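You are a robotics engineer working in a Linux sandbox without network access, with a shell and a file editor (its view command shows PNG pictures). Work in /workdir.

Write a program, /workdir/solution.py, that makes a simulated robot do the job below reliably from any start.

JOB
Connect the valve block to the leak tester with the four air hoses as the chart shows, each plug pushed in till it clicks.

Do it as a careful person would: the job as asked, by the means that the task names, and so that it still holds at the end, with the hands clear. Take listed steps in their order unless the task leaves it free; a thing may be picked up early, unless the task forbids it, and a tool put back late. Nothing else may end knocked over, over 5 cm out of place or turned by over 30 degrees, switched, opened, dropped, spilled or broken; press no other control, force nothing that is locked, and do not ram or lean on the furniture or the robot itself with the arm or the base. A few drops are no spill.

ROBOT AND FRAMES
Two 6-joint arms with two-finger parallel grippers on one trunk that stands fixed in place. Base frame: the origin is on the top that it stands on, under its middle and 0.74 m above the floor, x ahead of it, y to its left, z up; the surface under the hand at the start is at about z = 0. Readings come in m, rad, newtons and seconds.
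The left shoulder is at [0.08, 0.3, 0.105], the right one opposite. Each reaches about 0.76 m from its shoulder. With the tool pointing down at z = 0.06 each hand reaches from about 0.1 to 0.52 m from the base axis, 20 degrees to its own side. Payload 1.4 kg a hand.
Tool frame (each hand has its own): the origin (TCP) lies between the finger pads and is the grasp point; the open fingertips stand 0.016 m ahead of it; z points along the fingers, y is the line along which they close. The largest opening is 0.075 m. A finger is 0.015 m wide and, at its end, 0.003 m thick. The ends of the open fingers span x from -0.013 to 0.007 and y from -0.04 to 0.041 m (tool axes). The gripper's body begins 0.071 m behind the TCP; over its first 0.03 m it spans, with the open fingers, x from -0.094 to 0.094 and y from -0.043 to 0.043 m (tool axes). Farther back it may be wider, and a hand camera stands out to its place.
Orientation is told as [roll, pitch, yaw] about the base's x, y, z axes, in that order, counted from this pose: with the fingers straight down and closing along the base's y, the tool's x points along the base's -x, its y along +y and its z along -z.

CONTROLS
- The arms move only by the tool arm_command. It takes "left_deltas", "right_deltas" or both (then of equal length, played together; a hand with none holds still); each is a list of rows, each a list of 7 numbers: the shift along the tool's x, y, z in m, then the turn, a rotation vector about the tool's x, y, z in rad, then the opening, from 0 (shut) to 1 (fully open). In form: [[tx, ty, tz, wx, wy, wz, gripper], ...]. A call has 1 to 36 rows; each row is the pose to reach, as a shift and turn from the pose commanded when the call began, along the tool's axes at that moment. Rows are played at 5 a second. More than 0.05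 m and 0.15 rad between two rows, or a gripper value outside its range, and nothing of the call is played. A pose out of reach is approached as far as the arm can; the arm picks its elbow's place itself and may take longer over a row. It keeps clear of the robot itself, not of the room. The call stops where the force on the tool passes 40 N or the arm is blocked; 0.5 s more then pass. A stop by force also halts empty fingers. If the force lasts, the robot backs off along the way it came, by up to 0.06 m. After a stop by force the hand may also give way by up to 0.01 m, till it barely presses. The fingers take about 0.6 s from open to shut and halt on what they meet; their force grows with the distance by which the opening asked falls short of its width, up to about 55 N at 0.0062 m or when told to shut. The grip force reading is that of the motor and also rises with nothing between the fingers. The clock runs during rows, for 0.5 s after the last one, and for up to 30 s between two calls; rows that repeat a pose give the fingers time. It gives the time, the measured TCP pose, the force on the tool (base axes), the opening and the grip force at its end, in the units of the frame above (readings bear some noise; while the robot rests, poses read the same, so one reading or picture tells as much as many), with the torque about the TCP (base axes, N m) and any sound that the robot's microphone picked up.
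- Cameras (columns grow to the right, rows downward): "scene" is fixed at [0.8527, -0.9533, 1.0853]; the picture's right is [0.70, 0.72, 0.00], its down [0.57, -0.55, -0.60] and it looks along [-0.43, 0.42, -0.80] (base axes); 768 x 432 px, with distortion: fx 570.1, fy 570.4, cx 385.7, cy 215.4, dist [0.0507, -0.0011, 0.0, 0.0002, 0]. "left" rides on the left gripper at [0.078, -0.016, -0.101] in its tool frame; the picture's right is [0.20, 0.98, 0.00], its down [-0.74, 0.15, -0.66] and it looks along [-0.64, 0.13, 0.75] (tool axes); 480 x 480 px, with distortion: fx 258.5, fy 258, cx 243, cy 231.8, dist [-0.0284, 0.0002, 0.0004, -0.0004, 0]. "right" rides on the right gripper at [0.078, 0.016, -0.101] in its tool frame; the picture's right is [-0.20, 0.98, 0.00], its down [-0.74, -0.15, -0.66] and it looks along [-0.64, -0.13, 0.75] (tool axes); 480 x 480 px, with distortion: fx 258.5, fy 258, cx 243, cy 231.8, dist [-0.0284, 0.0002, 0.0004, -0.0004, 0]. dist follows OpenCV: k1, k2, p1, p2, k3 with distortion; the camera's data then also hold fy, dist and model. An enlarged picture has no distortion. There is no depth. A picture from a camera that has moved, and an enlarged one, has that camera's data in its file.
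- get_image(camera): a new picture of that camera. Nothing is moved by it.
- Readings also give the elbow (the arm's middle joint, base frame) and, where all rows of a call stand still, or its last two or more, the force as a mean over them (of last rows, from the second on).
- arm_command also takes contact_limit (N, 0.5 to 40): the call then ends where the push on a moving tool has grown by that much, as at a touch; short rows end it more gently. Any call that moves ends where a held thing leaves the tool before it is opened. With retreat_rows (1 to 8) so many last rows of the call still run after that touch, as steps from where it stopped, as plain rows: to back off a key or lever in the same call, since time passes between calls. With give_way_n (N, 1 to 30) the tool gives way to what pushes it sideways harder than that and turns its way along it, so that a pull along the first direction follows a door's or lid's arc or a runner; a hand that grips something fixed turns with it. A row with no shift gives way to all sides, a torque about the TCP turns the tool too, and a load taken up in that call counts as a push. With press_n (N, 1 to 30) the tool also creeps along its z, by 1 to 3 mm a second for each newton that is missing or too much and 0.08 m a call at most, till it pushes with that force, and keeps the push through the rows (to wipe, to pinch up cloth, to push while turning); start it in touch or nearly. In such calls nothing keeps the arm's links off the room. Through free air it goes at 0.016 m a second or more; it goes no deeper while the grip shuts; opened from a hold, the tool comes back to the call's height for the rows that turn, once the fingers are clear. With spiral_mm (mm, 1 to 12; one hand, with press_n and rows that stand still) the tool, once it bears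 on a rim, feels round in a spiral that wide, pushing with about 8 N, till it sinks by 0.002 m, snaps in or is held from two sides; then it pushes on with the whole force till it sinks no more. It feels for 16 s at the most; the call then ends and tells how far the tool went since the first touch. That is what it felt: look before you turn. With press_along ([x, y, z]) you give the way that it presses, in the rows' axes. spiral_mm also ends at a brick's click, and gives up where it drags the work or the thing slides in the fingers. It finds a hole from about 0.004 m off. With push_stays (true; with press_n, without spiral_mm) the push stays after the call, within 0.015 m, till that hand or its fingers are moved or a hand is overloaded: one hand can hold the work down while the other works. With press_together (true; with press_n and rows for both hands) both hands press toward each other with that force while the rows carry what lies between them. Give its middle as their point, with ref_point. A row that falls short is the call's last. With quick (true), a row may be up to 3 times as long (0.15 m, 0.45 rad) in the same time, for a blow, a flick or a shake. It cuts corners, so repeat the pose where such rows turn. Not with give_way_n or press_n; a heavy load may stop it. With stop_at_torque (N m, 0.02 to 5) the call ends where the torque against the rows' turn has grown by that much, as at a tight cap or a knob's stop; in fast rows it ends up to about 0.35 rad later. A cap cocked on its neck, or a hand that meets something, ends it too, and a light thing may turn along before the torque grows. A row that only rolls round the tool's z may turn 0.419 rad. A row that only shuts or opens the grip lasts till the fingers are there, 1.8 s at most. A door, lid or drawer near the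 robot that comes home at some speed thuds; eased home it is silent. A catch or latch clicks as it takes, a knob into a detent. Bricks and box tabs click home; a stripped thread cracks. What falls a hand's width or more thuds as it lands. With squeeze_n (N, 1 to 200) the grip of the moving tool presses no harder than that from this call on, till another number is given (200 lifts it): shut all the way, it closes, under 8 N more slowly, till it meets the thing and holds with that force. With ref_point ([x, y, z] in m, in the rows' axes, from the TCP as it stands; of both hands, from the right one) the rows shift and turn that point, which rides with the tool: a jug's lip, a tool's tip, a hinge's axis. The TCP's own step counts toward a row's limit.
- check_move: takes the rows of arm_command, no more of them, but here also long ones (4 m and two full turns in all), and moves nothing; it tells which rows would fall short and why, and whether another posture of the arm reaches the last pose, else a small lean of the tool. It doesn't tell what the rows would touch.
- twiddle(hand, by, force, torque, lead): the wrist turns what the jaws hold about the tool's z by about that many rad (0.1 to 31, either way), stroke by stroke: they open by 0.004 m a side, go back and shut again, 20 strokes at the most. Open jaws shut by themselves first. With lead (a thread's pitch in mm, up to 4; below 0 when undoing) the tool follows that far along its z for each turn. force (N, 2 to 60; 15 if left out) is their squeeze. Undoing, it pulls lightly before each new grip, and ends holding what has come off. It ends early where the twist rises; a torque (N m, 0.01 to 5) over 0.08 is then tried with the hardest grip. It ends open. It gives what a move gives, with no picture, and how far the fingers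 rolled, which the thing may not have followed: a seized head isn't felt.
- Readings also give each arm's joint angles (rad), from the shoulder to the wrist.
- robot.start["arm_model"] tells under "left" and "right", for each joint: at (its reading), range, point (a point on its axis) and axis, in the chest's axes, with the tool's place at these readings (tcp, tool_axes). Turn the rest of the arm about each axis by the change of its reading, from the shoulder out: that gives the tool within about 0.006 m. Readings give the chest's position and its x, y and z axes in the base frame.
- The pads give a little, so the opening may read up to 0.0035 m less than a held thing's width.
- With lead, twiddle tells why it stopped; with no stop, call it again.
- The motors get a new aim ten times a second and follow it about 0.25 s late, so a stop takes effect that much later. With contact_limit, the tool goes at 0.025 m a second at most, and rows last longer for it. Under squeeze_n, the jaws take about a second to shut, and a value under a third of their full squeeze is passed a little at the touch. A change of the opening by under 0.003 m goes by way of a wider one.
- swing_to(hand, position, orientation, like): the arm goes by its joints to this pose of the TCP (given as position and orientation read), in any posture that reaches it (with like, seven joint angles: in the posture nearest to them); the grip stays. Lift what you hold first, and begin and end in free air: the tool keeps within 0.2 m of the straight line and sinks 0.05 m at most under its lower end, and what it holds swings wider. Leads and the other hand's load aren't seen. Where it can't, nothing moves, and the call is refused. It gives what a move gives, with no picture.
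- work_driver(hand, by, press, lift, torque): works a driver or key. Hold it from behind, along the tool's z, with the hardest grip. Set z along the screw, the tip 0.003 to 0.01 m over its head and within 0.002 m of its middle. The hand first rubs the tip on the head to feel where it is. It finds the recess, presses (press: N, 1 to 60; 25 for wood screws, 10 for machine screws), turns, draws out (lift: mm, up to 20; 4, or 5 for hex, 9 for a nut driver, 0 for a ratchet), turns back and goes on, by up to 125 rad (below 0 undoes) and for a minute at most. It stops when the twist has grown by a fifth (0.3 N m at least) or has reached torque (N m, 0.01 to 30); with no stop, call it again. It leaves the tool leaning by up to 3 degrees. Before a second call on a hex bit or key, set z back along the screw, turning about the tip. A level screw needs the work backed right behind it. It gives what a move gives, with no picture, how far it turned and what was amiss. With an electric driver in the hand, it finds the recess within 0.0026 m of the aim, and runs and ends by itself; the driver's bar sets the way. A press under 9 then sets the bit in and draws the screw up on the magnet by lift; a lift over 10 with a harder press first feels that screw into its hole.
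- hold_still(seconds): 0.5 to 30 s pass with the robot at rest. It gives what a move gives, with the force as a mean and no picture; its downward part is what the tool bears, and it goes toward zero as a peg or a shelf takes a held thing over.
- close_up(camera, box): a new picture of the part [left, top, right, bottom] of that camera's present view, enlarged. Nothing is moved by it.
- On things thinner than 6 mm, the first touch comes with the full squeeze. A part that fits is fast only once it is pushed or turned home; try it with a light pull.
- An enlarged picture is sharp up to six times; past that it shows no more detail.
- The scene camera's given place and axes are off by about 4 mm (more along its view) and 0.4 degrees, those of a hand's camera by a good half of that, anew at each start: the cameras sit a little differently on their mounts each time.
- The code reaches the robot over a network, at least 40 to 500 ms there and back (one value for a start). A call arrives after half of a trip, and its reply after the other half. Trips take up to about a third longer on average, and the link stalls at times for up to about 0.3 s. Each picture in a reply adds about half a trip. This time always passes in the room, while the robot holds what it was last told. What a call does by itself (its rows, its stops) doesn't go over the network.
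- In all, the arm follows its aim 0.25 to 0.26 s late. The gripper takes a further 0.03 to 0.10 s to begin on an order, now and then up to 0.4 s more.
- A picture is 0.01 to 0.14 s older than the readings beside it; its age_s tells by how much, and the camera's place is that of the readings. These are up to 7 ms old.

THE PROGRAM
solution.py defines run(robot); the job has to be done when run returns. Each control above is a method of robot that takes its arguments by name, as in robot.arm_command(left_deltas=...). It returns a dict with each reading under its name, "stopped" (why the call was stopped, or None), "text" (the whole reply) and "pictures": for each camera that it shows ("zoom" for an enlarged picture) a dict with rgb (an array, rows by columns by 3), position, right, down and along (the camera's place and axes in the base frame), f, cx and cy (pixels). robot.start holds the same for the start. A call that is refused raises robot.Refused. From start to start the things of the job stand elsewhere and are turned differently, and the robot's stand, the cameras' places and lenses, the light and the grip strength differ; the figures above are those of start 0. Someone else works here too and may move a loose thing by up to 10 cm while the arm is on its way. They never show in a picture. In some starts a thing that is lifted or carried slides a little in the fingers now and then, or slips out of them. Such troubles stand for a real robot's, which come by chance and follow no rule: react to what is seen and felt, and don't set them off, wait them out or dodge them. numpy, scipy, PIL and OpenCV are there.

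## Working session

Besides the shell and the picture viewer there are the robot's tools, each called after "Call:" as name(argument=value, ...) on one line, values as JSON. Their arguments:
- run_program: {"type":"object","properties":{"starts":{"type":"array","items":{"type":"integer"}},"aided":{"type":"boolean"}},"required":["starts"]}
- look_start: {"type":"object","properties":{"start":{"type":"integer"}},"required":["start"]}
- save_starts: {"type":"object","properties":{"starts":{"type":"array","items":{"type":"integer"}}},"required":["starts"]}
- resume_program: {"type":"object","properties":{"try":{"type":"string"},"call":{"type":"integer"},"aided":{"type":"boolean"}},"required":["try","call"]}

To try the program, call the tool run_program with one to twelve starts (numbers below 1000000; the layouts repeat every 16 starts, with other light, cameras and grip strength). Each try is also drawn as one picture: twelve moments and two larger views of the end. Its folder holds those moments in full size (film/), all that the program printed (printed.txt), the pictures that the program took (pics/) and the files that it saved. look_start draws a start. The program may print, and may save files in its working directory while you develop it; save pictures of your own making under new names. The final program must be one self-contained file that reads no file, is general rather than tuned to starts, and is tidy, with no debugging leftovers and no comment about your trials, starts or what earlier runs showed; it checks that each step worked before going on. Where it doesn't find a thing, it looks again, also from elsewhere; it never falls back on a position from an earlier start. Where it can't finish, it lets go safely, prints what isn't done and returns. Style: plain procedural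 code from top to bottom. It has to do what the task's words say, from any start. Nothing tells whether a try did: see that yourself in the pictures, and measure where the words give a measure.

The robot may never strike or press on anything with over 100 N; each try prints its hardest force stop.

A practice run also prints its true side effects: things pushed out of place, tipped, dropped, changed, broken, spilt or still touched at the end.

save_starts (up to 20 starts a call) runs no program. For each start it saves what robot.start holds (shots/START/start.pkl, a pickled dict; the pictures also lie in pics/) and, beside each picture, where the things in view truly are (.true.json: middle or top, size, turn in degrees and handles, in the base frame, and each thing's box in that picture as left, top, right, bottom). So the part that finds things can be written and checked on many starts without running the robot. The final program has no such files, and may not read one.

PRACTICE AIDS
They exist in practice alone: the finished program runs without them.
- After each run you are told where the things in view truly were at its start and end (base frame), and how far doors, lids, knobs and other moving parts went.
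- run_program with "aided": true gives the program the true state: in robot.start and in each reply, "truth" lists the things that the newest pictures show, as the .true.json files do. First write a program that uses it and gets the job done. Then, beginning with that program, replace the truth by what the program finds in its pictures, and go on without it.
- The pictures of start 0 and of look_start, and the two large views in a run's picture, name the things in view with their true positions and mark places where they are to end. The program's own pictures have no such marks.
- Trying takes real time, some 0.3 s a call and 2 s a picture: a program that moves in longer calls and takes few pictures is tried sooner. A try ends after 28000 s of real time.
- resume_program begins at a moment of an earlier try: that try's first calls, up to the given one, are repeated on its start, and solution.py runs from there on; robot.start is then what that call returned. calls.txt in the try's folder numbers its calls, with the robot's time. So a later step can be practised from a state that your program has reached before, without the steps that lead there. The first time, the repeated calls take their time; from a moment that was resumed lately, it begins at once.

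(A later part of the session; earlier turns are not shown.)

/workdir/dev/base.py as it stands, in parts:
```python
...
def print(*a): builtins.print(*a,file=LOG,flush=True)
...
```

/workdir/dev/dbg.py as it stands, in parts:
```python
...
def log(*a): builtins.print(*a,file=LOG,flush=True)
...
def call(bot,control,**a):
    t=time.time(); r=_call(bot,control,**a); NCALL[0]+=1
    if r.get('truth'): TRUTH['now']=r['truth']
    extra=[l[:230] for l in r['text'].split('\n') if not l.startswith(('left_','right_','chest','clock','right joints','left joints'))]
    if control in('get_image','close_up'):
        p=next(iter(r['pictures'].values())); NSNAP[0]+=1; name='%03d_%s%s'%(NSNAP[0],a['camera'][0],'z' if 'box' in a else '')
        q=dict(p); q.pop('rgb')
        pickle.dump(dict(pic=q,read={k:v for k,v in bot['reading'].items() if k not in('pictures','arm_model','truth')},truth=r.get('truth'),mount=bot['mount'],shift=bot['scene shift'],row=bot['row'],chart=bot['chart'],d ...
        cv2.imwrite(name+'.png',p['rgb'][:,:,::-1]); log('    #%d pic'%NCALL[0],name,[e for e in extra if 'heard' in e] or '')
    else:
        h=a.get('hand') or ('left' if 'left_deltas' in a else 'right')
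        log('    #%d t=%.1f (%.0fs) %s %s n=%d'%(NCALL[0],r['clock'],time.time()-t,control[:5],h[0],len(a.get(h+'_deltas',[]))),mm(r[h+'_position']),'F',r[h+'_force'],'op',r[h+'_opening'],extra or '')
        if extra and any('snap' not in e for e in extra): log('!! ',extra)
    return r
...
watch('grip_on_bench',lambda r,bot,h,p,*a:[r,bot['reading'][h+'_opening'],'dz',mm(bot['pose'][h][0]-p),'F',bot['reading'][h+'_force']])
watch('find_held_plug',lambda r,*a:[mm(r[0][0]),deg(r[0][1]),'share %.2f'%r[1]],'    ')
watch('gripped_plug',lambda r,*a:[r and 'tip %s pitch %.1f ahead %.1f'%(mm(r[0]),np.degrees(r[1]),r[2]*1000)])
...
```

Call:
run_program(starts=[32,33,34,35], aided=true)

```text
start 32: the program ran to its end; ended at 624 s after 402 calls; force stops 0; side effects: none; picture: runs/014_start32/film.png
truly, at the start (base frame, m): blue air hose middle [0.467, -0.223, 0.004]; blue hose plug middle [0.424, -0.528, 0.008], turned 178.0 degrees; blue hose plug middle [0.462, 0.086, 0.008], turned -157.0 degrees; red air hose middle [0.433, -0.186, 0.005]; red hose plug middle [0.512, -0.483, 0.008], turned 41.0 degrees; red hose plug middle [0.392, 0.119, 0.008], turned -171.0 degrees; yellow air hose middle [0.335, -0.406, 0.004]; yellow hose plug middle [0.319, -0.715, 0.008], turned -179.0 degrees; yellow hose plug middle [0.35, -0.096, 0.008], turned -180.0 degrees; green air hose middle [0.529, -0.272, 0.004]; green hose plug middle [0.52, -0.582, 0.008], turned -165.0 degrees; green hose plug middle [0.535, 0.038, 0.008], turned -164.0 degrees; hose chart middle [0.072, -0.74, 0.133], turned 83.0 degrees
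truly, at the end (base frame, m): blue air hose middle [0.507, -0.296, 0.013]; blue hose plug middle [0.325, -0.484, 0.045], turned -92.0 degrees; blue hose plug middle [0.505, -0.014, 0.008], turned 23.0 degrees; red air hose middle [0.482, -0.282, 0.016]; red hose plug middle [0.325, -0.438, 0.045], turned -95.0 degrees; red hose plug middle [0.362, -0.098, 0.009], turned -144.0 degrees; yellow air hose middle [0.472, -0.255, 0.019]; yellow hose plug middle [0.325, -0.392, 0.045], turned -93.0 degrees; yellow hose plug middle [0.325, -0.116, 0.044], turned 89.0 degrees; green air hose middle [0.502, -0.269, 0.018]; green hose plug middle [0.325, -0.346, 0.045], turned 97.0 degrees; green hose plug middle [0.377, -0.119, 0.008], turned 79.0 degrees
Not done: the red hose is not in port 1 of the tester.
Not done: the green hose is not in port 2 of the tester.
Not done: the blue hose is not in port 3 of the tester.

start 33: the program ran to its end; ended at 1283 s after 757 calls; force stops 0; side effects: none; picture: runs/014_start33/film.png
truly, at the start (base frame, m): blue air hose middle [0.379, -0.203, 0.004]; blue hose plug middle [0.369, -0.513, 0.008], turned -179.0 degrees; blue hose plug middle [0.391, 0.106, 0.008], turned -177.0 degrees; red air hose middle [0.485, -0.396, 0.005]; red hose plug middle [0.47, -0.703, 0.008], turned -9.0 degrees; red hose plug middle [0.537, -0.092, 0.008], turned -176.0 degrees; yellow air hose middle [0.414, -0.318, 0.004]; yellow hose plug middle [0.412, -0.627, 0.008], turned -164.0 degrees; yellow hose plug middle [0.467, -0.015, 0.008], turned 71.0 degrees; green air hose middle [0.488, -0.28, 0.004]; green hose plug middle [0.534, -0.586, 0.008], turned -173.0 degrees; green hose plug middle [0.444, 0.025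, 0.008], turned -77.0 degrees; hose chart middle [-0.016, -0.663, 0.133], turned 85.0 degrees
truly, at the end (base frame, m): blue air hose middle [0.469, -0.327, 0.027]; blue hose plug middle [0.325, -0.484, 0.045], turned 91.0 degrees; blue hose plug middle [0.329, -0.162, 0.045], turned 89.0 degrees; red air hose middle [0.478, -0.337, 0.027]; red hose plug middle [0.325, -0.438, 0.045], turned 102.0 degrees; red hose plug middle [0.325, -0.254, 0.045], turned -63.0 degrees; yellow air hose middle [0.475, -0.259, 0.023]; yellow hose plug middle [0.325, -0.392, 0.045], turned -131.0 degrees; yellow hose plug middle [0.325, -0.116, 0.045], turned 90.0 degrees; green air hose middle [0.579, -0.266, -0.051]; green hose plug middle [0.695, -0.298, -0.292], turned -118.0 degrees; green hose plug middle [0.325, -0.208, 0.045], turned 90.0 degrees; hose chart middle [-0.016, -0.663, 0.133], turned 85.0 degrees
All four hoses are connected.

start 34: the program ran to its end; ended at 675 s after 561 calls; force stops 2, the hardest at 40 N; side effects: none; picture: runs/014_start34/film.png
truly, at the start (base frame, m): blue air hose middle [0.472, -0.346, 0.004]; blue hose plug middle [0.46, -0.655, 0.008], turned -176.0 degrees; blue hose plug middle [0.472, -0.037, 0.008], turned 178.0 degrees; red air hose middle [0.503, -0.198, 0.005]; red hose plug middle [0.424, -0.498, 0.008], turned 139.0 degrees; red hose plug middle [0.53, 0.108, 0.008], turned -165.0 degrees; yellow air hose middle [0.381, -0.268, 0.004]; yellow hose plug middle [0.398, -0.577, 0.008], turned -173.0 degrees; yellow hose plug middle [0.362, 0.042, 0.008], turned -173.0 degrees; green air hose middle [0.535, -0.135, 0.005]; green hose plug middle [0.579, -0.438, 0.008], turned -171.0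 degrees; green hose plug middle [0.418, 0.148, 0.008], turned 19.0 degrees; hose chart middle [-0.011, -0.711, 0.133], turned 94.0 degrees
truly, at the end (base frame, m): blue air hose middle [0.487, -0.311, 0.014]; blue hose plug middle [0.325, -0.484, 0.045], turned -92.0 degrees; blue hose plug middle [0.39, -0.12, 0.01], turned -177.0 degrees; red air hose middle [0.48, -0.346, 0.024]; red hose plug middle [0.325, -0.438, 0.045], turned -94.0 degrees; red hose plug middle [0.325, -0.254, 0.044], turned -81.0 degrees; yellow air hose middle [0.474, -0.247, 0.021]; yellow hose plug middle [0.325, -0.392, 0.045], turned 91.0 degrees; yellow hose plug middle [0.327, -0.115, 0.045], turned 91.0 degrees; green air hose middle [0.494, -0.249, 0.016]; green hose plug middle [0.325, -0.346, 0.045], turned 99.0 degrees; green hose plug middle [0.37, -0.07, 0.008], turned 65.0 degrees
Not done: the green hose is not in port 2 of the tester.
Not done: the blue hose is not in port 3 of the tester.

start 35: the program ran to its end; ended at 774 s after 542 calls; force stops 0; side effects: none; picture: runs/014_start35/film.png
truly, at the start (base frame, m): blue air hose middle [0.338, -0.187, 0.004]; blue hose plug middle [0.345, -0.497, 0.008], turned -175.0 degrees; blue hose plug middle [0.332, 0.123, 0.008], turned -173.0 degrees; red air hose middle [0.446, -0.253, 0.005]; red hose plug middle [0.431, -0.561, 0.008], turned -18.0 degrees; red hose plug middle [0.439, 0.056, 0.008], turned -172.0 degrees; yellow air hose middle [0.438, -0.323, 0.007]; yellow hose plug middle [0.48, -0.629, 0.008], turned 6.0 degrees; yellow hose plug middle [0.376, -0.02, 0.008], turned -165.0 degrees; green air hose middle [0.493, -0.167, 0.004]; green hose plug middle [0.504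, -0.477, 0.008], turned -174.0 degrees; green hose plug middle [0.481, 0.143, 0.008], turned -172.0 degrees; hose chart middle [0.06, -0.682, 0.133], turned 99.0 degrees
truly, at the end (base frame, m): blue air hose middle [0.463, -0.338, 0.02]; blue hose plug middle [0.325, -0.484, 0.045], turned 91.0 degrees; blue hose plug middle [0.325, -0.162, 0.044], turned 88.0 degrees; red air hose middle [0.454, -0.246, 0.025]; red hose plug middle [0.325, -0.437, 0.045], turned -91.0 degrees; red hose plug middle [0.335, -0.139, 0.038], turned -179.0 degrees; yellow air hose middle [0.455, -0.282, 0.023]; yellow hose plug middle [0.325, -0.392, 0.045], turned -92.0 degrees; yellow hose plug middle [0.325, -0.116, 0.044], turned -61.0 degrees; green air hose middle [0.481, -0.291, 0.024]; green hose plug middle [0.325, -0.346, 0.045], turned -94.0 degrees; green hose plug middle [0.325, -0.208, 0.045], turned -90.0 degrees; hose chart middle [0.06, -0.682, 0.133], turned 99.0 degrees
Not done: the red hose is not in port 1 of the tester.
```

```bash
cd /workdir/dev; cat > st.sh <<'E'
#!/bin/bash
# one line a step
python3 - "$@" <<'P'
import sys,re
for run in sys.argv[1:]:
    print('==',run); cur=None; n=0
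    for l in open('/workdir/runs/%s/log.txt'%run):
        l=l.rstrip().replace("'","")
        if l.startswith('plan_step'):
            m=re.match(r'plan_step \(\(\((\w+), (\d), (\w+)\), ([\w ]+)\), (\w+), cost (\S+) op \S+ \w+ \[(\S+), (\S+)\] (\S+) deg (\S+) b(\S+), R\(h,p,r\)=\[(\S+), (\S+), (\S+)\], (.*)',l)
            if not m: print(l[:100]); continue
            g=m.groups(); n+=1; lay=re.findall(r'-?[\d.]+',g[14].replace('->',''))
            cur=['%2d %s%d %s %s %s c%s (%.0f,%.0f,%s) b%s [%.0f %.0f %.0f]>%s'%(n,g[0][0],int(g[1])+1,g[2][0],g[3].split()[1],g[4][0],g[5],float(g[6]),float(g[7]),g[8],g[10][2:],float(g[11]),float(g[12]),float(g[13]),','.join('%.0f'%float(x) for k,x in enumerate(lay) if k!=2))]
        elif l.startswith('do_step'): print(' '.join(cur),'OK' if 'True' in l else 'FAIL',l.split()[2],l.split()[4][4:])
        elif cur is not None:
            if l.startswith('  sight None'): cur.append('nosight')
            elif l.startswith('  grip_on_bench'): cur.append('g' if 'True' in l else 'g!'+l.split()[2])
            elif l.startswith('  gripped_plug None'): cur.append('noplug')
            elif l.startswith('  sight_port False'): cur.append('nolabel')
            elif l.startswith(' line_up False'): cur.append('L!')
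            elif l.startswith(' push_home'): cur.append('P' if 'True' in l else 'P!')
            elif l.startswith('    travel False'): cur.append('travel!')
            elif l.startswith('!!'): cur.append('{'+l[5:45]+'}')
            elif l.startswith('Traceback'): print('CRASH')
P
E
chmod +x st.sh; ./st.sh 014_start3{2,3,4,5}
```

```text
== 014_start32
 1 v1 b in r c0.01 (426,-523,257) b00 [257 3 0]>-12 g P OK t=76 =51
 2 t3 b in l c0.32 (464,43,96) b00 [91 3 10]>-37 FAIL t=102 =61
 3 v4 g in r c0.61 (522,-578,266) b00 [256 3 -15]>-10 g P! P OK t=185 =130
 4 v2 r in r c0.50 (513,-484,285) b00 [270 3 -5]>-12 g P OK t=241 =171
 5 t3 b in l c0.30 (447,38,101) b00 [96 3 10]>-37 g noplug FAIL t=276 =187
 6 v3 y plug r c0.13 (320,-711,268) b00 [88 -10 5]>396,-598,60,-10,0 g OK t=313 =203
 7 v3 y in r c0.13 (404,-616,255) b00 [250 3 0]>-12 g P OK t=365 =242
 8 t4 y in l c0.59 (305,12,111) b00 [126 3 -10]>-27 g P! P OK t=449 =310
 9 t1 r plug l c0.24 (479,30,111) b00 [111 -15 5]>377,-199,180,-4,-36 g OK t=483 =328
10 t2 g plug l c0.24 (521,86,114) b00 [114 -15 5]>377,-199,180,-4,-36 g OK t=514 =346
11 t3 b plug l c0.56 (498,-14,115) b00 [116 -20 10]>374,48,80,-20,0 FAIL t=531 =354
12 t3 b plug l c0.56 (498,-14,115) b00 [116 -20 10]>374,48,80,-20,0 FAIL t=549 =362
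13 t3 b hose r c0.51 (549,-144,100) b14 [101 15 10]>460,-336,100,15,0 g!0.0018 FAIL t=574 =377
14 t3 b plug l c0.58 (506,-14,115) b00 [116 -25 5]>431,-188,100,-36,18 FAIL t=596 =387
15 t3 b hose r c0.54 (553,-143,99) b14 [90 20 5]>440,-336,100,20,0 g!0.002 FAIL t=624 =402
== 014_start33
 1 t3 b in l c0.01 (393,108,86) b00 [86 3 0]>-37 g P! P! P OK t=156 =95
 2 v1 b in r c0.40 (328,-605,257) b00 [242 3 5]>-12 g P! P! P OK t=287 =179
 3 v3 y in r c0.51 (414,-623,266) b00 [251 3 0]>-12 g P OK t=350 =214
 4 t4 y in l c0.11 (457,72,86) b00 [86 3 5]>-29 g P OK t=428 =257
 5 v2 r in r c0.91 (468,-693,261) b00 [246 3 -15]>-12 g P! P! P! P! P OK t=625 =400
 6 t2 g plug l c0.44 (449,21,117) b00 [118 -10 5]>394,-244,220,1,-36 g OK t=662 =416
 7 t2 g in r c0.78 (343,-201,197) b00 [187 3 15]>17 nosight FAIL t=678 =424
 8 t2 g in r c0.78 (343,-201,197) b00 [192 3 15]>17 nosight FAIL t=694 =432
 9 t1 r plug l c1.36 (546,-44,122) b00 [122 -35 5]>453,-216,100,-46,18 g OK t=738 =452
10 t1 r in r c0.90 (470,-214,156) b00 [156 3 5]>12 g g P OK t=808 =494
11 t2 g hose r c0.31 (385,-150,169) b04 [169 0 10]>440,-252,180,0,0 g OK t=848 =510
12 v4 g in r c1.60 (515,-300,204) b00 [219 3 -10]>-10 g P! P! P! P OK t=1012 =625
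plan_step None
plan_step None
plan_step None
plan_step None
plan_step None
plan_step None
plan_step None
13 t2 g hose r c0.07 (389,-352,173) b06 [173 5 0]>456,-317,200,5,-18 g!0.0029 FAIL t=1113 =667
plan_step None
plan_step None
plan_step None
plan_step None
plan_step None
plan_step None
plan_step None
14 t2 g hose r c0.05 (389,-355,168) b06 [168 5 0]>464,-356,140,5,18 g {heard: pop]} OK t=1212 =711
15 t2 g in r c0.22 (420,-318,184) b00 [184 3 0]>17 g g P OK t=1283 =757
== 014_start34
 1 t4 y in l c0.01 (352,50,94) b00 [94 3 0]>-25 g P OK t=71 =55
 2 v3 y in r c0.16 (381,-589,257) b00 [247 3 -0]>-12 g P OK t=117 =94
 3 v2 r in r c0.01 (440,-489,257) b00 [257 3 0]>-12 g P OK t=162 =131
 4 v4 g in r c0.54 (572,-416,266) b00 [271 3 -15]>-7 g g P OK t=216 =178
 5 v1 b in r c0.80 (454,-641,268) b00 [248 3 -10]>-12 g g P OK t=270 =223
 6 t3 b in l c0.66 (445,-24,90) b00 [80 3 15]>-32 FAIL t=292 =235
 7 t3 b plug l c0.13 (425,-20,105) b00 [105 -10 5]>366,53,80,-10,0 g {stops so far: 1, the hardest at 40 N, st} {stops so far: 1, the hardest at 40 N]} {stops so far: 1, the hardest at 40 N]} {stops so far: 2, the hardest at 40 N, st} {stops so far: 2, the hardest at 40 N]} {stops so far: 2, the hardest at 40 N]} OK t=321 =253
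 8 t2 g plug l c0.12 (419,156,117) b00 [118 0 0]>370,-192,180,0,-36 {stops so far: 2, the hardest at 40 N]} {stops so far: 2, the hardest at 40 N]} {stops so far: 2, the hardest at 40 N]} {stops so far: 2, the hardest at 40 N]} g {stops so far: 2, the hardest at 40 N]} {stops so far: 2, the hardest at 40 N]} {stops so far: 2, the hardest at 40 N]} {stops so far: 2, the hardest at 40 N]} {stops so far: 2, the hardest at 40 N]} {stops so far: 2, the hardest at 40 N]} {stops so far: 2, the hardest at 40 N]} OK t=350 =269
 9 t2 g in r c0.88 (364,-121,182) b00 [177 3 10]>14 {stops so far: 2, the hardest at 40 N]} {stops so far: 2, the hardest at 40 N]} {stops so far: 2, the hardest at 40 N]} {stops so far: 2, the hardest at 40 N]} {stops so far: 2, the hardest at 40 N]} {stops so far: 2, the hardest at 40 N]} g!0.0001 {stops so far: 2, the hardest at 40 N]} {stops so far: 2, the hardest at 40 N]} {stops so far: 2, the hardest at 40 N]} FAIL t=372 =284
10 t2 g in r c0.91 (364,-121,186) b00 [181 3 10]>14 {stops so far: 2, the hardest at 40 N]} {stops so far: 2, the hardest at 40 N]} {stops so far: 2, the hardest at 40 N]} {stops so far: 2, the hardest at 40 N]} {stops so far: 2, the hardest at 40 N]} {stops so far: 2, the hardest at 40 N]} g!0.0 {stops so far: 2, the hardest at 40 N]} {stops so far: 2, the hardest at 40 N]} {stops so far: 2, the hardest at 40 N]} FAIL t=396 =299
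11 t3 b in l c1.07 (415,-16,109) b00 [104 3 20]>-32 {stops so far: 2, the hardest at 40 N]} {stops so far: 2, the hardest at 40 N]} {stops so far: 2, the hardest at 40 N]} {stops so far: 2, the hardest at 40 N]} FAIL t=412 =307
12 t3 b plug l c0.08 (415,-16,109) b00 [109 -10 0]>366,53,80,-10,0 {stops so far: 2, the hardest at 40 N]} {stops so far: 2, the hardest at 40 N]} {stops so far: 2, the hardest at 40 N]} {stops so far: 2, the hardest at 40 N]} g {stops so far: 2, the hardest at 40 N]} {stops so far: 2, the hardest at 40 N]} {stops so far: 2, the hardest at 40 N]} {stops so far: 2, the hardest at 40 N]} {stops so far: 2, the hardest at 40 N]} {stops so far: 2, the hardest at 40 N]} {stops so far: 2, the hardest at 40 N]} OK t=446 =323
13 t3 b in l c0.01 (354,75,96) b00 [96 3 0]>-32 {stops so far: 2, the hardest at 40 N]} {stops so far: 2, the hardest at 40 N]} {stops so far: 2, the hardest at 40 N]} {stops so far: 2, the hardest at 40 N]} g {stops so far: 2, the hardest at 40 N]} {stops so far: 2, the hardest at 40 N]} {stops so far: 2, the hardest at 40 N]} {stops so far: 2, the hardest at 40 N]} g {stops so far: 2, the hardest at 40 N]} {stops so far: 2, the hardest at 40 N]} {stops so far: 2, the hardest at 40 N]} {stops so far: 2, the hardest at 40 N]} {stops so far: 2, the hardest at 40 N]} {stops so far: 2, the hardest at 40 N]} {stops so far: 2, the hardest at 40 N]} {stops so far: 2, the hardest at 40 N]} {stops so far: 2, the hardest at 40 N]} {stops so far: 2, the hardest at 40 N]} {stops so far: 2, the hardest at 40 N]} {stops so far: 2, the hardest at 40 N]} {stops so far: 2, the hardest at 40 N]} {stops so far: 2, the hardest at 40 N]} {stops so far: 2, the hardest at 40 N]} {stops so far: 2, the hardest at 40 N]} P! {stops so far: 2, the hardest at 40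 N]} {stops so far: 2, the hardest at 40 N]} {stops so far: 2, the hardest at 40 N]} {stops so far: 2, the hardest at 40 N]} {stops so far: 2, the hardest at 40 N]} {stops so far: 2, the hardest at 40 N]} {stops so far: 2, the hardest at 40 N]} {stops so far: 2, the hardest at 40 N]} {stops so far: 2, the hardest at 40 N]} {stops so far: 2, the hardest at 40 N]} L! {stops so far: 2, the hardest at 40 N]} {stops so far: 2, the hardest at 40 N]} {stops so far: 2, the hardest at 40 N]} {stops so far: 2, the hardest at 40 N]} {stops so far: 2, the hardest at 40 N]} {stops so far: 2, the hardest at 40 N]} {stops so far: 2, the hardest at 40 N]} {stops so far: 2, the hardest at 40 N]} {stops so far: 2, the hardest at 40 N]} L! {stops so far: 2, the hardest at 40 N]} {stops so far: 2, the hardest at 40 N]} {stops so far: 2, the hardest at 40 N]} {stops so far: 2, the hardest at 40 N]} {stops so far: 2, the hardest at 40 N]} {stops so far: 2, the hardest at 40 N]} {stops so far: 2, the hardest at 40 N]} {stops so far: 2, the hardest at 40 N]} {stops so far: 2, the hardest at 40 N]} {stops so far: 2, the hardest at 40 N]} {stops so far: 2, the hardest at 40 N]} {stops so far: 2, the hardest at 40 N]} {stops so far: 2, the hardest at 40 N]} P! {stops so far: 2, the hardest at 40 N]} {stops so far: 2, the hardest at 40 N]} {stops so far: 2, the hardest at 40 N]} {stops so far: 2, the hardest at 40 N]} {stops so far: 2, the hardest at 40 N]} {stops so far: 2, the hardest at 40 N]} {stops so far: 2, the hardest at 40 N]} {stops so far: 2, the hardest at 40 N]} {stops so far: 2, the hardest at 40 N]} {stops so far: 2, the hardest at 40 N]} {stops so far: 2, the hardest at 40 N]} {stops so far: 2, the hardest at 40 N]} {stops so far: 2, the hardest at 40 N]} {stops so far: 2, the hardest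 at 40 N]} {stops so far: 2, the hardest at 40 N]} P! {stops so far: 2, the hardest at 40 N]} {stops so far: 2, the hardest at 40 N]} {stops so far: 2, the hardest at 40 N]} {stops so far: 2, the hardest at 40 N]} {stops so far: 2, the hardest at 40 N]} {stops so far: 2, the hardest at 40 N]} {stops so far: 2, the hardest at 40 N]} {stops so far: 2, the hardest at 40 N]} {stops so far: 2, the hardest at 40 N]} {stops so far: 2, the hardest at 40 N]} L! {stops so far: 2, the hardest at 40 N]} {stops so far: 2, the hardest at 40 N]} {stops so far: 2, the hardest at 40 N]} {stops so far: 2, the hardest at 40 N]} {stops so far: 2, the hardest at 40 N]} {stops so far: 2, the hardest at 40 N]} {stops so far: 2, the hardest at 40 N]} {stops so far: 2, the hardest at 40 N]} FAIL t=587 =488
14 t1 r plug l c0.38 (524,61,97) b00 [97 -15 10]>403,-168,100,-26,18 {stops so far: 2, the hardest at 40 N]} {stops so far: 2, the hardest at 40 N]} {stops so far: 2, the hardest at 40 N]} {stops so far: 2, the hardest at 40 N]} {stops so far: 2, the hardest at 40 N]} {stops so far: 2, the hardest at 40 N]} g {stops so far: 2, the hardest at 40 N]} {stops so far: 2, the hardest at 40 N]} {stops so far: 2, the hardest at 40 N]} {stops so far: 2, the hardest at 40 N]} {stops so far: 2, the hardest at 40 N]} {stops so far: 2, the hardest at 40 N]} {stops so far: 2, the hardest at 40 N]} OK t=619 =507
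15 t1 r in r c0.40 (414,-126,160) b00 [151 3 10]>12 {stops so far: 2, the hardest at 40 N]} {stops so far: 2, the hardest at 40 N]} {stops so far: 2, the hardest at 40 N]} {stops so far: 2, the hardest at 40 N]} {stops so far: 2, the hardest at 40 N]} g {stops so far: 2, the hardest at 40 N]} {stops so far: 2, the hardest at 40 N]} {stops so far: 2, the hardest at 40 N]} {stops so far: 2, the hardest at 40 N]} g {stops so far: 2, the hardest at 40 N]} {stops so far: 2, the hardest at 40 N]} {stops so far: 2, the hardest at 40 N]} {stops so far: 2, the hardest at 40 N]} {stops so far: 2, the hardest at 40 N]} {stops so far: 2, the hardest at 40 N]} {stops so far: 2, the hardest at 40 N]} {stops so far: 2, the hardest at 40 N]} {stops so far: 2, the hardest at 40 N]} {stops so far: 2, the hardest at 40 N]} {stops so far: 2, the hardest at 40 N]} {stops so far: 2, the hardest at 40 N]} {stops so far: 2, the hardest at 40 N]} {stops so far: 2, the hardest at 40 N]} {heard: snap, stops so far: 2, the hardes} {stops so far: 2, the hardest at 40 N]} {stops so far: 2, the hardest at 40 N]} {stops so far: 2, the hardest at 40 N]} P {stops so far: 2, the hardest at 40 N]} {stops so far: 2, the hardest at 40 N]} {stops so far: 2, the hardest at 40 N]} OK t=675 =561
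== 014_start35
 1 t3 b in l c0.01 (333,124,88) b00 [88 3 0]>-37 g P OK t=77 =51
 2 v2 r in r c0.16 (432,-555,264) b00 [254 3 0]>-12 g P OK t=133 =92
 3 v1 b in r c0.02 (297,-620,227) b00 [227 3 0]>-12 g P OK t=191 =137
 4 v3 y in r c0.83 (504,-614,270) b00 [255 3 -15]>-12 g g P OK t=253 =183
 5 v4 g in r c0.21 (516,-469,278) b00 [268 3 -5]>-10 g P OK t=306 =222
 6 t4 y in l c1.23 (380,-20,122) b00 [107 3 15]>-27 g P! P! P! P OK t=428 =338
 7 t1 r plug l c0.10 (433,46,109) b00 [109 -5 0]>375,-243,200,-5,-36 g OK t=460 =356
 8 t2 g plug l c0.17 (477,126,105) b00 [105 -5 0]>375,-243,200,-5,-36 g OK t=492 =374
 9 t2 g in r c2.62 (359,-183,193) b00 [193 3 20]>14 g g noplug FAIL t=518 =392
10 t2 g hose r c0.21 (400,-174,189) b04 [189 -5 5]>456,-252,200,-5,0 g OK t=544 =408
11 t2 g in r c0.18 (422,-216,189) b00 [184 3 5]>14 g g P OK t=600 =460
plan_step None
12 t1 r in r c4.01 (504,-313,285) b00 [285 3 0]>10 nosight FAIL t=619 =471
plan_step None
plan_step None
13 t1 r plug l c2.40 (332,-118,206) b00 [186 -5 -10]>414,-227,220,6,-36 nosight FAIL t=655 =487
plan_step None
plan_step None
14 t1 r hose r c2.89 (460,-76,177) b14 [167 -20 15]>567,-248,200,-20,0 g!0.0017 FAIL t=706 =510
plan_step None
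plan_step None
plan_step None
plan_step None
plan_step None
plan_step None
15 t1 r in r c0.01 (458,-392,241) b00 [242 3 -0]>10 nosight FAIL t=774 =542
```

```bash
cd /workdir/dev; sed -i "s/elif l.startswith('!!'): cur.append/elif l.startswith('!!') and not re.fullmatch(r'!! +\\\\[(heard: snap, )?stops so far: \\\\d+, the hardest at \\\\d+ N\\\\]',l): cur.append/; s/if not m: print(l\[:100\]); continue/if not m: print('-',end=''); continue/" st.sh; sed -i "s/'right joints','left joints'))\]/'right joints','left joints','stops so far'))]/" dbg.py; ./st.sh 014_start34 | cut -c1-160 | tail -9; ls ../runs/014_start33/film | head -20
```

```text
 7 t3 b plug l c0.13 (425,-20,105) b00 [105 -10 5]>366,53,80,-10,0 g {stops so far: 1, the hardest at 40 N, st} {stops so far: 2, the hardest at 40 N, st} OK t=
 8 t2 g plug l c0.12 (419,156,117) b00 [118 0 0]>370,-192,180,0,-36 g OK t=350 =269
 9 t2 g in r c0.88 (364,-121,182) b00 [177 3 10]>14 g!0.0001 FAIL t=372 =284
10 t2 g in r c0.91 (364,-121,186) b00 [181 3 10]>14 g!0.0 FAIL t=396 =299
11 t3 b in l c1.07 (415,-16,109) b00 [104 3 20]>-32 FAIL t=412 =307
12 t3 b plug l c0.08 (415,-16,109) b00 [109 -10 0]>366,53,80,-10,0 g OK t=446 =323
13 t3 b in l c0.01 (354,75,96) b00 [96 3 0]>-32 g g P! L! L! P! P! L! FAIL t=587 =488
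14 t1 r plug l c0.38 (524,61,97) b00 [97 -15 10]>403,-168,100,-26,18 g OK t=619 =507
15 t1 r in r c0.40 (414,-126,160) b00 [151 3 10]>12 g g P OK t=675 =561
00_0s.png
01_42s.png
02_121s.png
03_190s.png
04_287s.png
05_429s.png
06_626s.png
07_695s.png
08_809s.png
09_993s.png
10_1179s.png
11_1283s.png
```

View /workdir/runs/014_start33/film.png

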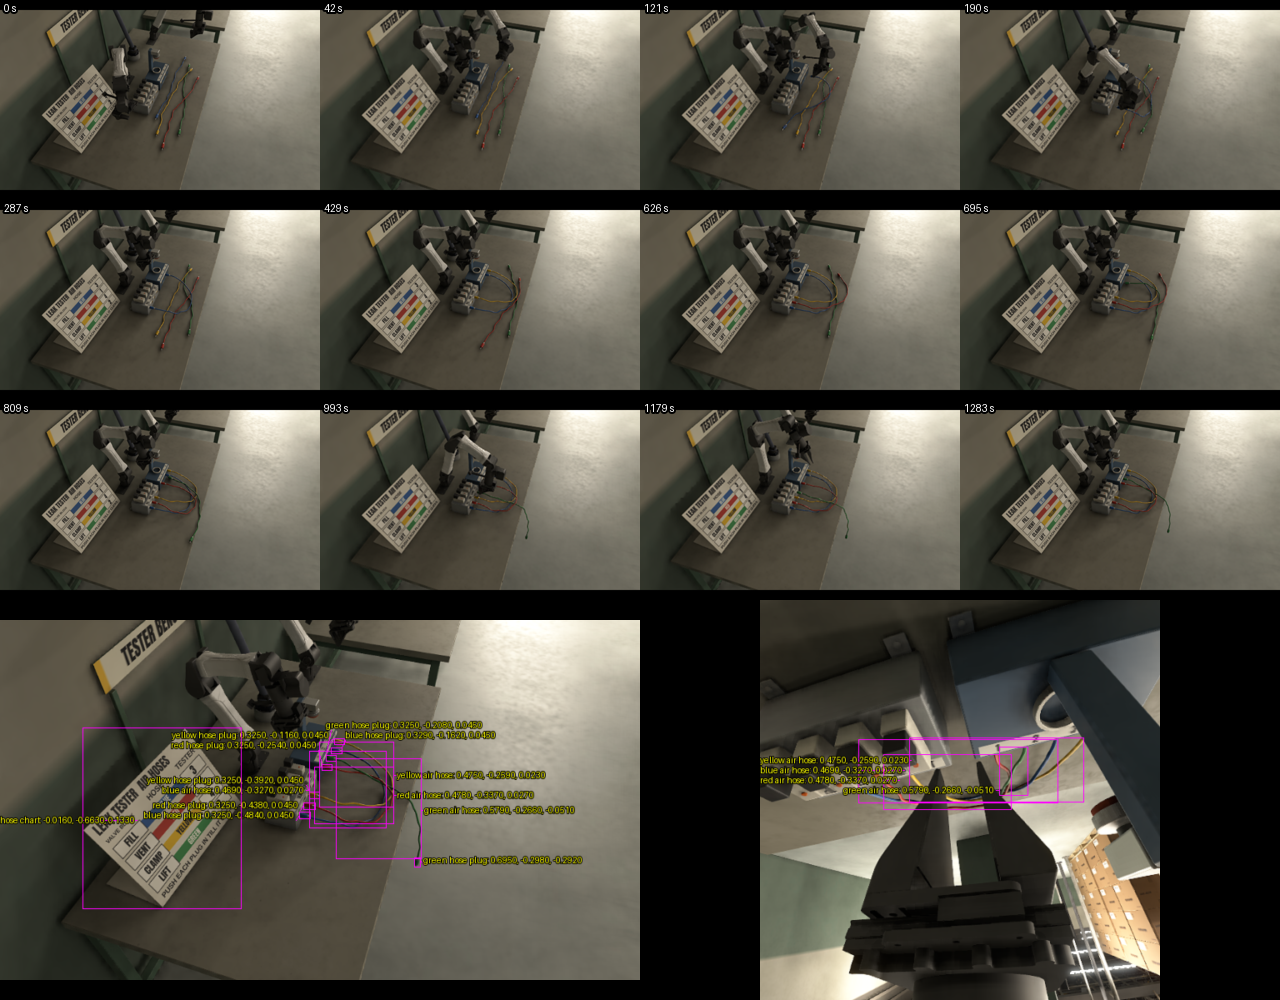

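```bash
cd /workdir/dev; cat > step.sh <<'E'
#!/bin/bash
# step.sh run n [level]: the log of one step, compact
python3 - "$@" <<'P'
import sys,re
run,N=sys.argv[1],int(sys.argv[2]); lev=int(sys.argv[3]) if len(sys.argv)>3 else 0
n=0; pic=''; out=[]
for l in open('/workdir/runs/%s/log.txt'%run):
    l=l.rstrip().replace("'","").replace(', ',',')
    if l.startswith('plan_step (('): n+=1
    if n!=N or l.startswith(('survey','plan_step None')) or re.fullmatch(r'!! +\[(heard: snap,)?stops so far.*N\]',l): continue
    l=re.sub(r'\[stops so far: \d+,the hardest at \d+ N\]','',l)
    m=re.match(r'\s+#(\d+) pic (\S+)',l)
    if m: pic=m.group(2); continue
    if l.startswith('    '):
        if lev>=2 or (lev==1 and ('find_held' in l or '#' in l)): print(l[:170])
        continue
    if l.startswith('  sight_port'):
        m=re.match(r'  sight_port (\w+) (\S+) unit (\S+) (\S+) roll (\S+) \(true,(\w),\[(\S+)\],(\S+)\)',l)
        if m: l='  %s%s %s u%s T%s %s'%(pic[:3],'' if m.group(1)=='True' else '?',m.group(2),m.group(4),m.group(7).replace('.0',''),m.group(8))
    elif l.startswith(('  sight ','  gripped')): l='  '+pic+l[1:]
    elif l.startswith('  bear'):
        p=l.split(); print('      ^bear',p[1],'F',p[3],'c',p[5]) if lev else None; continue
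    print(l[:170])
    if l.startswith('do_step'): break
P
E
chmod +x step.sh; ./step.sh 014_start33 1
```

```text
plan_step (((tester,2,blue),plug in),left,cost 0.01 op 0.031,blue [393.0,108.5] 86 deg 0.84 b0.00,R(h,p,r)=[86.0,3.0,0.0],-> roll -37)
  008_l sight blue [386.1,111.7] 90 deg 0.95 b0.00 (true,b,[391.0,106.0,8.0],90)
  009_l sight blue [387.4,111.8] 90 deg 0.93 b0.00 (true,b,[391.0,106.0,8.0],90)
  grip_on_bench True 0.014 dz [0.6,0.7,-1.3] F [-1.4,-1.0,5.2]
 take True
  010_lz gripped_plug tip [29.3,0.2,13.4] pitch -0.8 ahead 16.6
  011_lz gripped_plug tip [31.4,0.0,10.1] pitch 2.1 ahead 16.5
  012 [21.1,-0.8,0.5] u[-0.2,4.1,1.1] T362,-164,47 84
  013 [7.3,-0.7,-0.3] u[-0.2,3.8,1.0] T349,-164,44 88
  014 [4.2,0.3,1.3] u[-0.2,3.7,1.0] T345,-163,46 88
  015 [2.9,1.0,-1.1] u[-0.2,3.8,1.1] T344,-162,44 88
  016 [1.7,-0.2,0.1] u[-0.2,3.9,1.1] T343,-163,45 88
 line_up True
  017 [-2.2,-2.3,1.3] u[0.1,4.2,0.6] T339,-165,46 87
  018 [-2.3,-2.3,1.0] u[0.4,4.5,0.3] T339,-165,46 87
  019 [-2.4,-2.2,0.6] u[0.6,4.7,0.1] T339,-165,46 87
  020 [-2.5,-2.2,0.6] u[0.8,4.9,-0.2] T339,-165,46 87
  021 [-2.2,-2.0,0.6] u[0.0,4.1,0.8] T339,-165,46 87
 push_home False
  022 [25.0,-1.7,6.6] u[-0.0,3.9,1.2] T366,-163,53 85
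  023_lz gripped_plug tip [31.3,-0.3,9.9] pitch 1.4 ahead 16.3
  024 [22.4,0.6,-1.5] u[-0.0,3.9,1.3] T363,-162,43 88
  025 [9.8,-0.8,0.2] u[-0.2,3.9,1.3] T351,-163,45 88
  026 [4.1,0.2,-0.1] u[-0.2,3.9,1.2] T345,-162,44 88
 line_up True
  027 [-2.2,-0.7,-2.6] u[0.0,4.1,0.8] T339,-163,42 88
  028 [-2.2,-0.9,-2.8] u[0.3,4.5,0.6] T339,-163,42 88
  029 [-2.3,-0.9,-2.9] u[0.6,4.7,0.3] T339,-163,42 87
  030 [-2.3,-0.9,-2.8] u[0.7,4.9,0.0] T339,-163,42 87
  031 [-2.1,-0.9,-2.8] u[0.0,4.1,1.0] T339,-163,42 87
 push_home False
  032 [22.9,-1.4,7.6] u[-0.1,3.9,1.3] T364,-163,54 84
  033_lz gripped_plug tip [31.3,-0.4,9.9] pitch 1.4 ahead 16.3
  034 [25.2,1.3,-2.4] u[-0.1,3.9,1.3] T366,-161,41 88
  035 [10.3,-1.9,3.8] u[-0.2,3.9,1.2] T351,-164,47 87
  036 [5.3,1.1,-0.8] u[-0.2,3.8,1.1] T346,-161,42 88
  037 [1.8,-0.4,0.1] u[-0.2,3.8,1.1] T343,-163,43 88
 line_up True
  038 [-6.6,1.0,3.0] u[0.1,4.2,0.8] T334,-162,46 88
  039 [-10.2,1.0,3.0] u[0.3,4.5,0.6] T331,-162,46 88
  040 [-11.6,0.9,3.0] u[0.6,4.7,0.4] T329,-162,46 88
  041 [-15.9,0.9,3.0] u[0.8,4.9,0.2] T325,-162,45 89
  042 [-15.9,0.9,3.0] u[0.1,4.2,1.0] T325,-162,45 89
  043 [-15.9,0.9,3.0] u[0.1,3.7,1.8] T325,-162,45 89
  044 [-15.9,0.9,3.0] u[0.0,4.1,1.2] T325,-162,45 89
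 push_home True
 plug_in True
do_step True t=156 real=296 call=95
```

```bash
cd /workdir; grep -l spiral dev/*.py | head; grep -il spiral runs/*/calls.txt runs/*/printed.txt runs/*/log.txt 2>/dev/null | head -20; ls runs | tr '\n' ' '; grep -h -i "spiral" runs/*/log.txt runs/*/printed.txt 2>/dev/null | cut -c1-330 | head -12
```

```text
dev/e5.py
runs/007_start0/log.txt
002_start2 003_start0 003_start1 004_start0 004_start2 004_start3 004_start5 005_start0 006_start6 007_start0 008_start5 009_start0 010_start16 010_start17 010_start18 010_start20 010_start21 010_start22 010_start23 010_start25 010_start26 010_start29 010_start30 010_start31 011_start0 012_start32 013_start32 013_start33 014_start32 014_start33 014_start34 014_start35   t=37.7 (46s) r n=3 at [ 0.332  -0.4811  0.0533] err [-18.7   4.1   0.5] [ -0.8 -12.1   2.2] F [11.3, -3.4, 9.5] op 0.0139 54.6 {'press_n': 20, 'spiral_mm': 4, 'press_along': [0.9945134841679926, 0.08169160314085266, 0.06534073602521898]} ['the right tool went since the first touch: [-0.0021, -0.0022, 0.0074]']
```

```bash
cd /workdir/dev; cat > ins.py <<'E'
import sys,re
# every push attempt: last line-up miss, miss after first bear, final
for run in sys.argv[1:]:
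    L=[l.rstrip().replace("'","").replace(', ',',') for l in open('/workdir/runs/%s/log.txt'%run)]
    n=0; S=[]; ups=None
    for l in L:
        if l.startswith('plan_step (('): n+=1; m=re.match(r'plan_step \(\(\((\w+),(\d),(\w+)\),[\w ]+\),(\w+)',l); job='%s%d%s'%(m.group(1)[0],int(m.group(2))+1,m.group(4)[0]); S=[]
        m=re.match(r'  sight_port (\w+) (\S+) unit (\S+) (\S+) roll (\S+) (?:\(true,(\w),\[(\S+)\],(\S+)\))?',l)
        if m: S.append(m)
        if l.startswith('  gripped_plug tip'): g=l.split(); S=[]
        if l.startswith(' line_up'):
            k=len(S)
            if 'False' in l: print(run[-2:],n,job,'L!',' '.join(s.group(2) for s in S[-5:]))
        if l.startswith(' push_home'):
            print(run[-2:],n,job,'ok' if 'True' in l else 'NO','z%s p%s'%(g[2].split(',')[2][:-1],g[4]),'n%d'%k,S[k-1].group(2),'>',S[k].group(2),'>',S[-1].group(2),'T',(S[-1].group(7) or '').replace('.0',''),'b%d'%(len(S)-k))
E
python3 ins.py 014_start3{2,3,4,5}
```

```text
32 1 v1r ok z6.6 p3.2 n5 [3.9,-0.0,0.3] > [-8.8,0.2,0.0] > [-15.3,0.2,0.1] T 325,-484,45 b6
32 3 v4r NO z9.4 p1.9 n6 [2.5,0.2,-0.5] > [-1.8,-0.3,-3.2] > [-1.7,-0.5,-3.4] T 339,-347,42 b5
32 3 v4r ok z10.1 p2.4 n4 [3.5,-0.7,0.1] > [-9.0,0.1,-0.1] > [-15.2,0.1,0.1] T 325,-346,45 b7
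32 4 v2r ok z6.8 p2.8 n5 [4.6,0.6,-0.1] > [-8.6,-0.1,0.1] > [-14.9,-0.1,0.3] T 325,-438,45 b7
32 7 v3r ok z7.2 p4.3 n4 [3.0,-0.2,0.7] > [-8.6,-0.0,-0.3] > [-14.7,0.0,-0.2] T 325,-392,45 b6
32 8 t4l NO z16.1 p7.5 n3 [3.9,-0.7,-0.3] > [-2.0,0.7,-5.8] > [-2.0,0.2,-6.1] T 339,-116,39 b5
32 8 t4l ok z16.0 p7.2 n7 [2.8,-0.3,-0.7] > [-6.7,0.4,0.2] > [-15.6,0.6,0.5] T 325,-116,44 b7
33 1 t3l NO z10.1 p2.1 n5 [1.7,-0.2,0.1] > [-2.2,-2.3,1.3] > [-2.2,-2.0,0.6] T 339,-165,46 b5
33 1 t3l NO z9.9 p1.4 n3 [4.1,0.2,-0.1] > [-2.2,-0.7,-2.6] > [-2.1,-0.9,-2.8] T 339,-163,42 b5
33 1 t3l ok z9.9 p1.4 n4 [1.8,-0.4,0.1] > [-6.6,1.0,3.0] > [-15.9,0.9,3.0] T 325,-162,45 b7
33 2 v1r NO z5.9 p-2.0 n4 [4.0,-0.3,0.4] > [-1.8,-0.6,-3.9] > [-2.0,-0.9,-4.3] T 339,-484,41 b5
33 2 v1r NO z5.9 p-2.0 n3 [3.5,0.2,-0.5] > [-1.7,0.6,-5.2] > [-1.9,0.1,-5.7] T 339,-484,40 b5
33 2 v1r ok z5.9 p-2.0 n3 [4.8,-0.3,-0.6] > [-2.5,-0.2,1.2] > [-15.6,0.2,2.4] T 325,-484,45 b7
33 3 v3r ok z7.2 p-0.7 n3 [5.3,0.2,-0.4] > [-2.8,0.4,0.2] > [-15.5,0.0,1.2] T 325,-392,45 b6
33 4 t4l ok z14.1 p7.0 n6 [2.0,0.4,0.3] > [-9.2,0.6,0.3] > [-15.6,0.7,0.5] T 325,-116,45 b7
33 5 v2r NO z10.3 p-1.8 n6 [3.0,0.3,-0.4] > [-1.8,0.6,-2.8] > [-1.9,0.1,-3.6] T 339,-438,42 b5
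33 5 v2r NO z10.1 p-2.3 n5 [3.4,-0.6,0.5] > [-1.7,0.6,-1.8] > [-1.8,0.6,-2.1] T 339,-438,43 b5
33 5 v2r NO z10.1 p-2.3 n8 [2.7,0.4,-0.8] > [-1.8,1.0,-2.2] > [-2.0,0.6,-3.0] T 339,-438,41 b5
33 5 v2r NO z10.1 p-2.4 n4 [3.3,-0.4,-0.7] > [-1.6,-2.1,-1.8] > [-1.8,-2.3,-4.3] T 339,-440,42 b5
33 5 v2r ok z10.1 p-2.5 n4 [3.1,0.1,-0.5] > [-8.9,-1.3,1.7] > [-15.6,-1.3,1.7] T 325,-438,45 b6
33 10 t1r ok z10.2 p1.1 n3 [4.5,-0.2,-0.7] > [-8.8,0.0,1.0] > [-15.1,0.1,0.7] T 325,-254,45 b7
33 12 v4r NO z10.4 p4.2 n3 [2.9,-0.7,-0.2] > [-1.9,-0.4,-2.2] > [-1.9,-0.5,-3.6] T 339,-347,41 b5
33 12 v4r NO z10.5 p4.4 n5 [3.4,-0.2,-0.3] > [-1.8,0.7,-2.1] > [-1.7,0.5,-2.5] T 339,-346,43 b5
33 12 v4r NO z10.6 p4.4 n5 [2.3,0.2,-0.5] > [-1.7,0.1,-3.5] > [-1.7,0.0,-3.5] T 339,-347,40 b5
33 12 v4r ok z10.5 p4.3 n5 [4.8,-0.7,-0.3] > [-8.9,0.7,0.1] > [-15.5,0.7,0.1] T 325,-346,45 b7
33 15 t2r ok z4.3 p1.6 n4 [4.3,0.4,0.2] > [-5.9,-0.1,0.1] > [-15.1,-0.0,0.3] T 325,-208,45 b7
34 1 t4l ok z7.4 p7.1 n6 [2.5,-0.5,-0.4] > [-9.3,0.6,0.6] > [-15.9,0.7,0.8] T 325,-116,45 b7
34 2 v3r ok z10.6 p2.9 n3 [5.0,-0.2,0.5] > [-8.6,0.2,0.1] > [-14.9,0.3,0.2] T 325,-392,45 b7
34 3 v2r ok z10.6 p2.9 n3 [4.5,-0.3,0.1] > [-8.2,0.0,0.0] > [-14.8,-0.1,0.3] T 325,-438,44 b7
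34 4 v4r ok z14.1 p2.9 n4 [3.6,-0.3,-0.1] > [-9.1,0.1,0.4] > [-15.2,-0.1,0.4] T 325,-346,45 b7
34 5 v1r ok z16.6 p10.2 n3 [5.2,-0.4,0.2] > [-8.8,0.5,0.4] > [-14.8,0.5,0.5] T 325,-484,45 b7
34 13 t3l NO z3.6 p1.0 n8 [2.1,0.1,-1.2] > [-2.1,3.0,-9.0] > [-2.0,2.9,-8.9] T 339,-159,36 b5
34 13 t3l L! [3.1,0.5,-1.3] [2.8,-1.3,0.3] [0.9,0.9,1.2] [0.8,1.1,-2.1] [3.4,-1.7,1.4]
34 13 t3l L! [5.0,-1.0,-2.1] [4.3,-0.8,1.3] [2.0,0.3,1.5] [2.4,-1.1,0.2] [2.3,-1.1,-2.1]
34 13 t3l NO z3.3 p0.8 n6 [2.3,-0.3,-0.7] > [-2.2,2.1,-8.2] > [-2.1,1.9,-8.3] T 339,-160,38 b5
34 13 t3l NO z3.3 p0.9 n7 [2.4,0.2,0.6] > [-2.2,0.8,-7.6] > [-2.1,0.2,-9.0] T 339,-161,36 b5
34 13 t3l L! [4.6,-0.5,1.9] [4.3,-0.8,1.6] [3.9,-1.1,1.5] [2.5,0.1,-3.7] [1.7,0.8,-3.1]
34 15 t1r ok z11.8 p3.2 n8 [3.2,-0.3,-1.0] > [-5.4,-0.2,-0.1] > [-14.4,-0.3,0.3] T 325,-254,44 b7
35 1 t3l ok z10.7 p5.5 n5 [4.2,-0.4,0.3] > [-6.8,0.7,0.2] > [-15.9,0.9,0.4] T 325,-162,45 b7
35 2 v2r ok z14.3 p7.6 n5 [3.0,0.0,0.0] > [-9.2,0.4,0.6] > [-15.1,0.3,0.8] T 325,-438,45 b6
35 3 v1r ok z13.6 p6.2 n6 [3.0,-0.1,-0.8] > [-8.5,0.1,0.3] > [-15.0,0.0,0.5] T 325,-484,45 b7
35 4 v3r ok z12.2 p2.9 n4 [3.7,0.0,-0.1] > [-9.1,-0.0,0.2] > [-15.1,-0.0,0.3] T 325,-392,45 b7
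35 5 v4r ok z12.6 p4.6 n3 [4.1,-0.3,-0.5] > [-9.1,0.4,0.5] > [-15.6,0.5,0.8] T 325,-346,45 b7
35 6 t4l NO z15.5 p4.9 n6 [1.9,0.6,-0.2] > [-1.9,-0.9,-5.3] > [-1.8,-1.2,-5.4] T 339,-118,40 b5
35 6 t4l NO z15.3 p4.5 n4 [3.3,0.0,-0.5] > [-1.9,-2.1,-2.0] > [-1.8,-2.5,-2.3] T 339,-119,43 b5
35 6 t4l NO z14.7 p4.1 n4 [4.6,-0.6,-0.2] > [-2.1,-1.2,-3.2] > [-2.1,-1.6,-3.5] T 339,-118,40 b5
35 6 t4l ok z15.0 p4.2 n5 [2.8,0.6,-0.1] > [-9.1,0.6,-1.1] > [-15.7,0.7,-0.9] T 325,-116,45 b7
35 11 t2r ok z8.5 p2.9 n8 [1.7,0.2,-1.3] > [-9.1,-0.4,0.2] > [-15.2,-0.4,0.3] T 325,-208,45 b6
```

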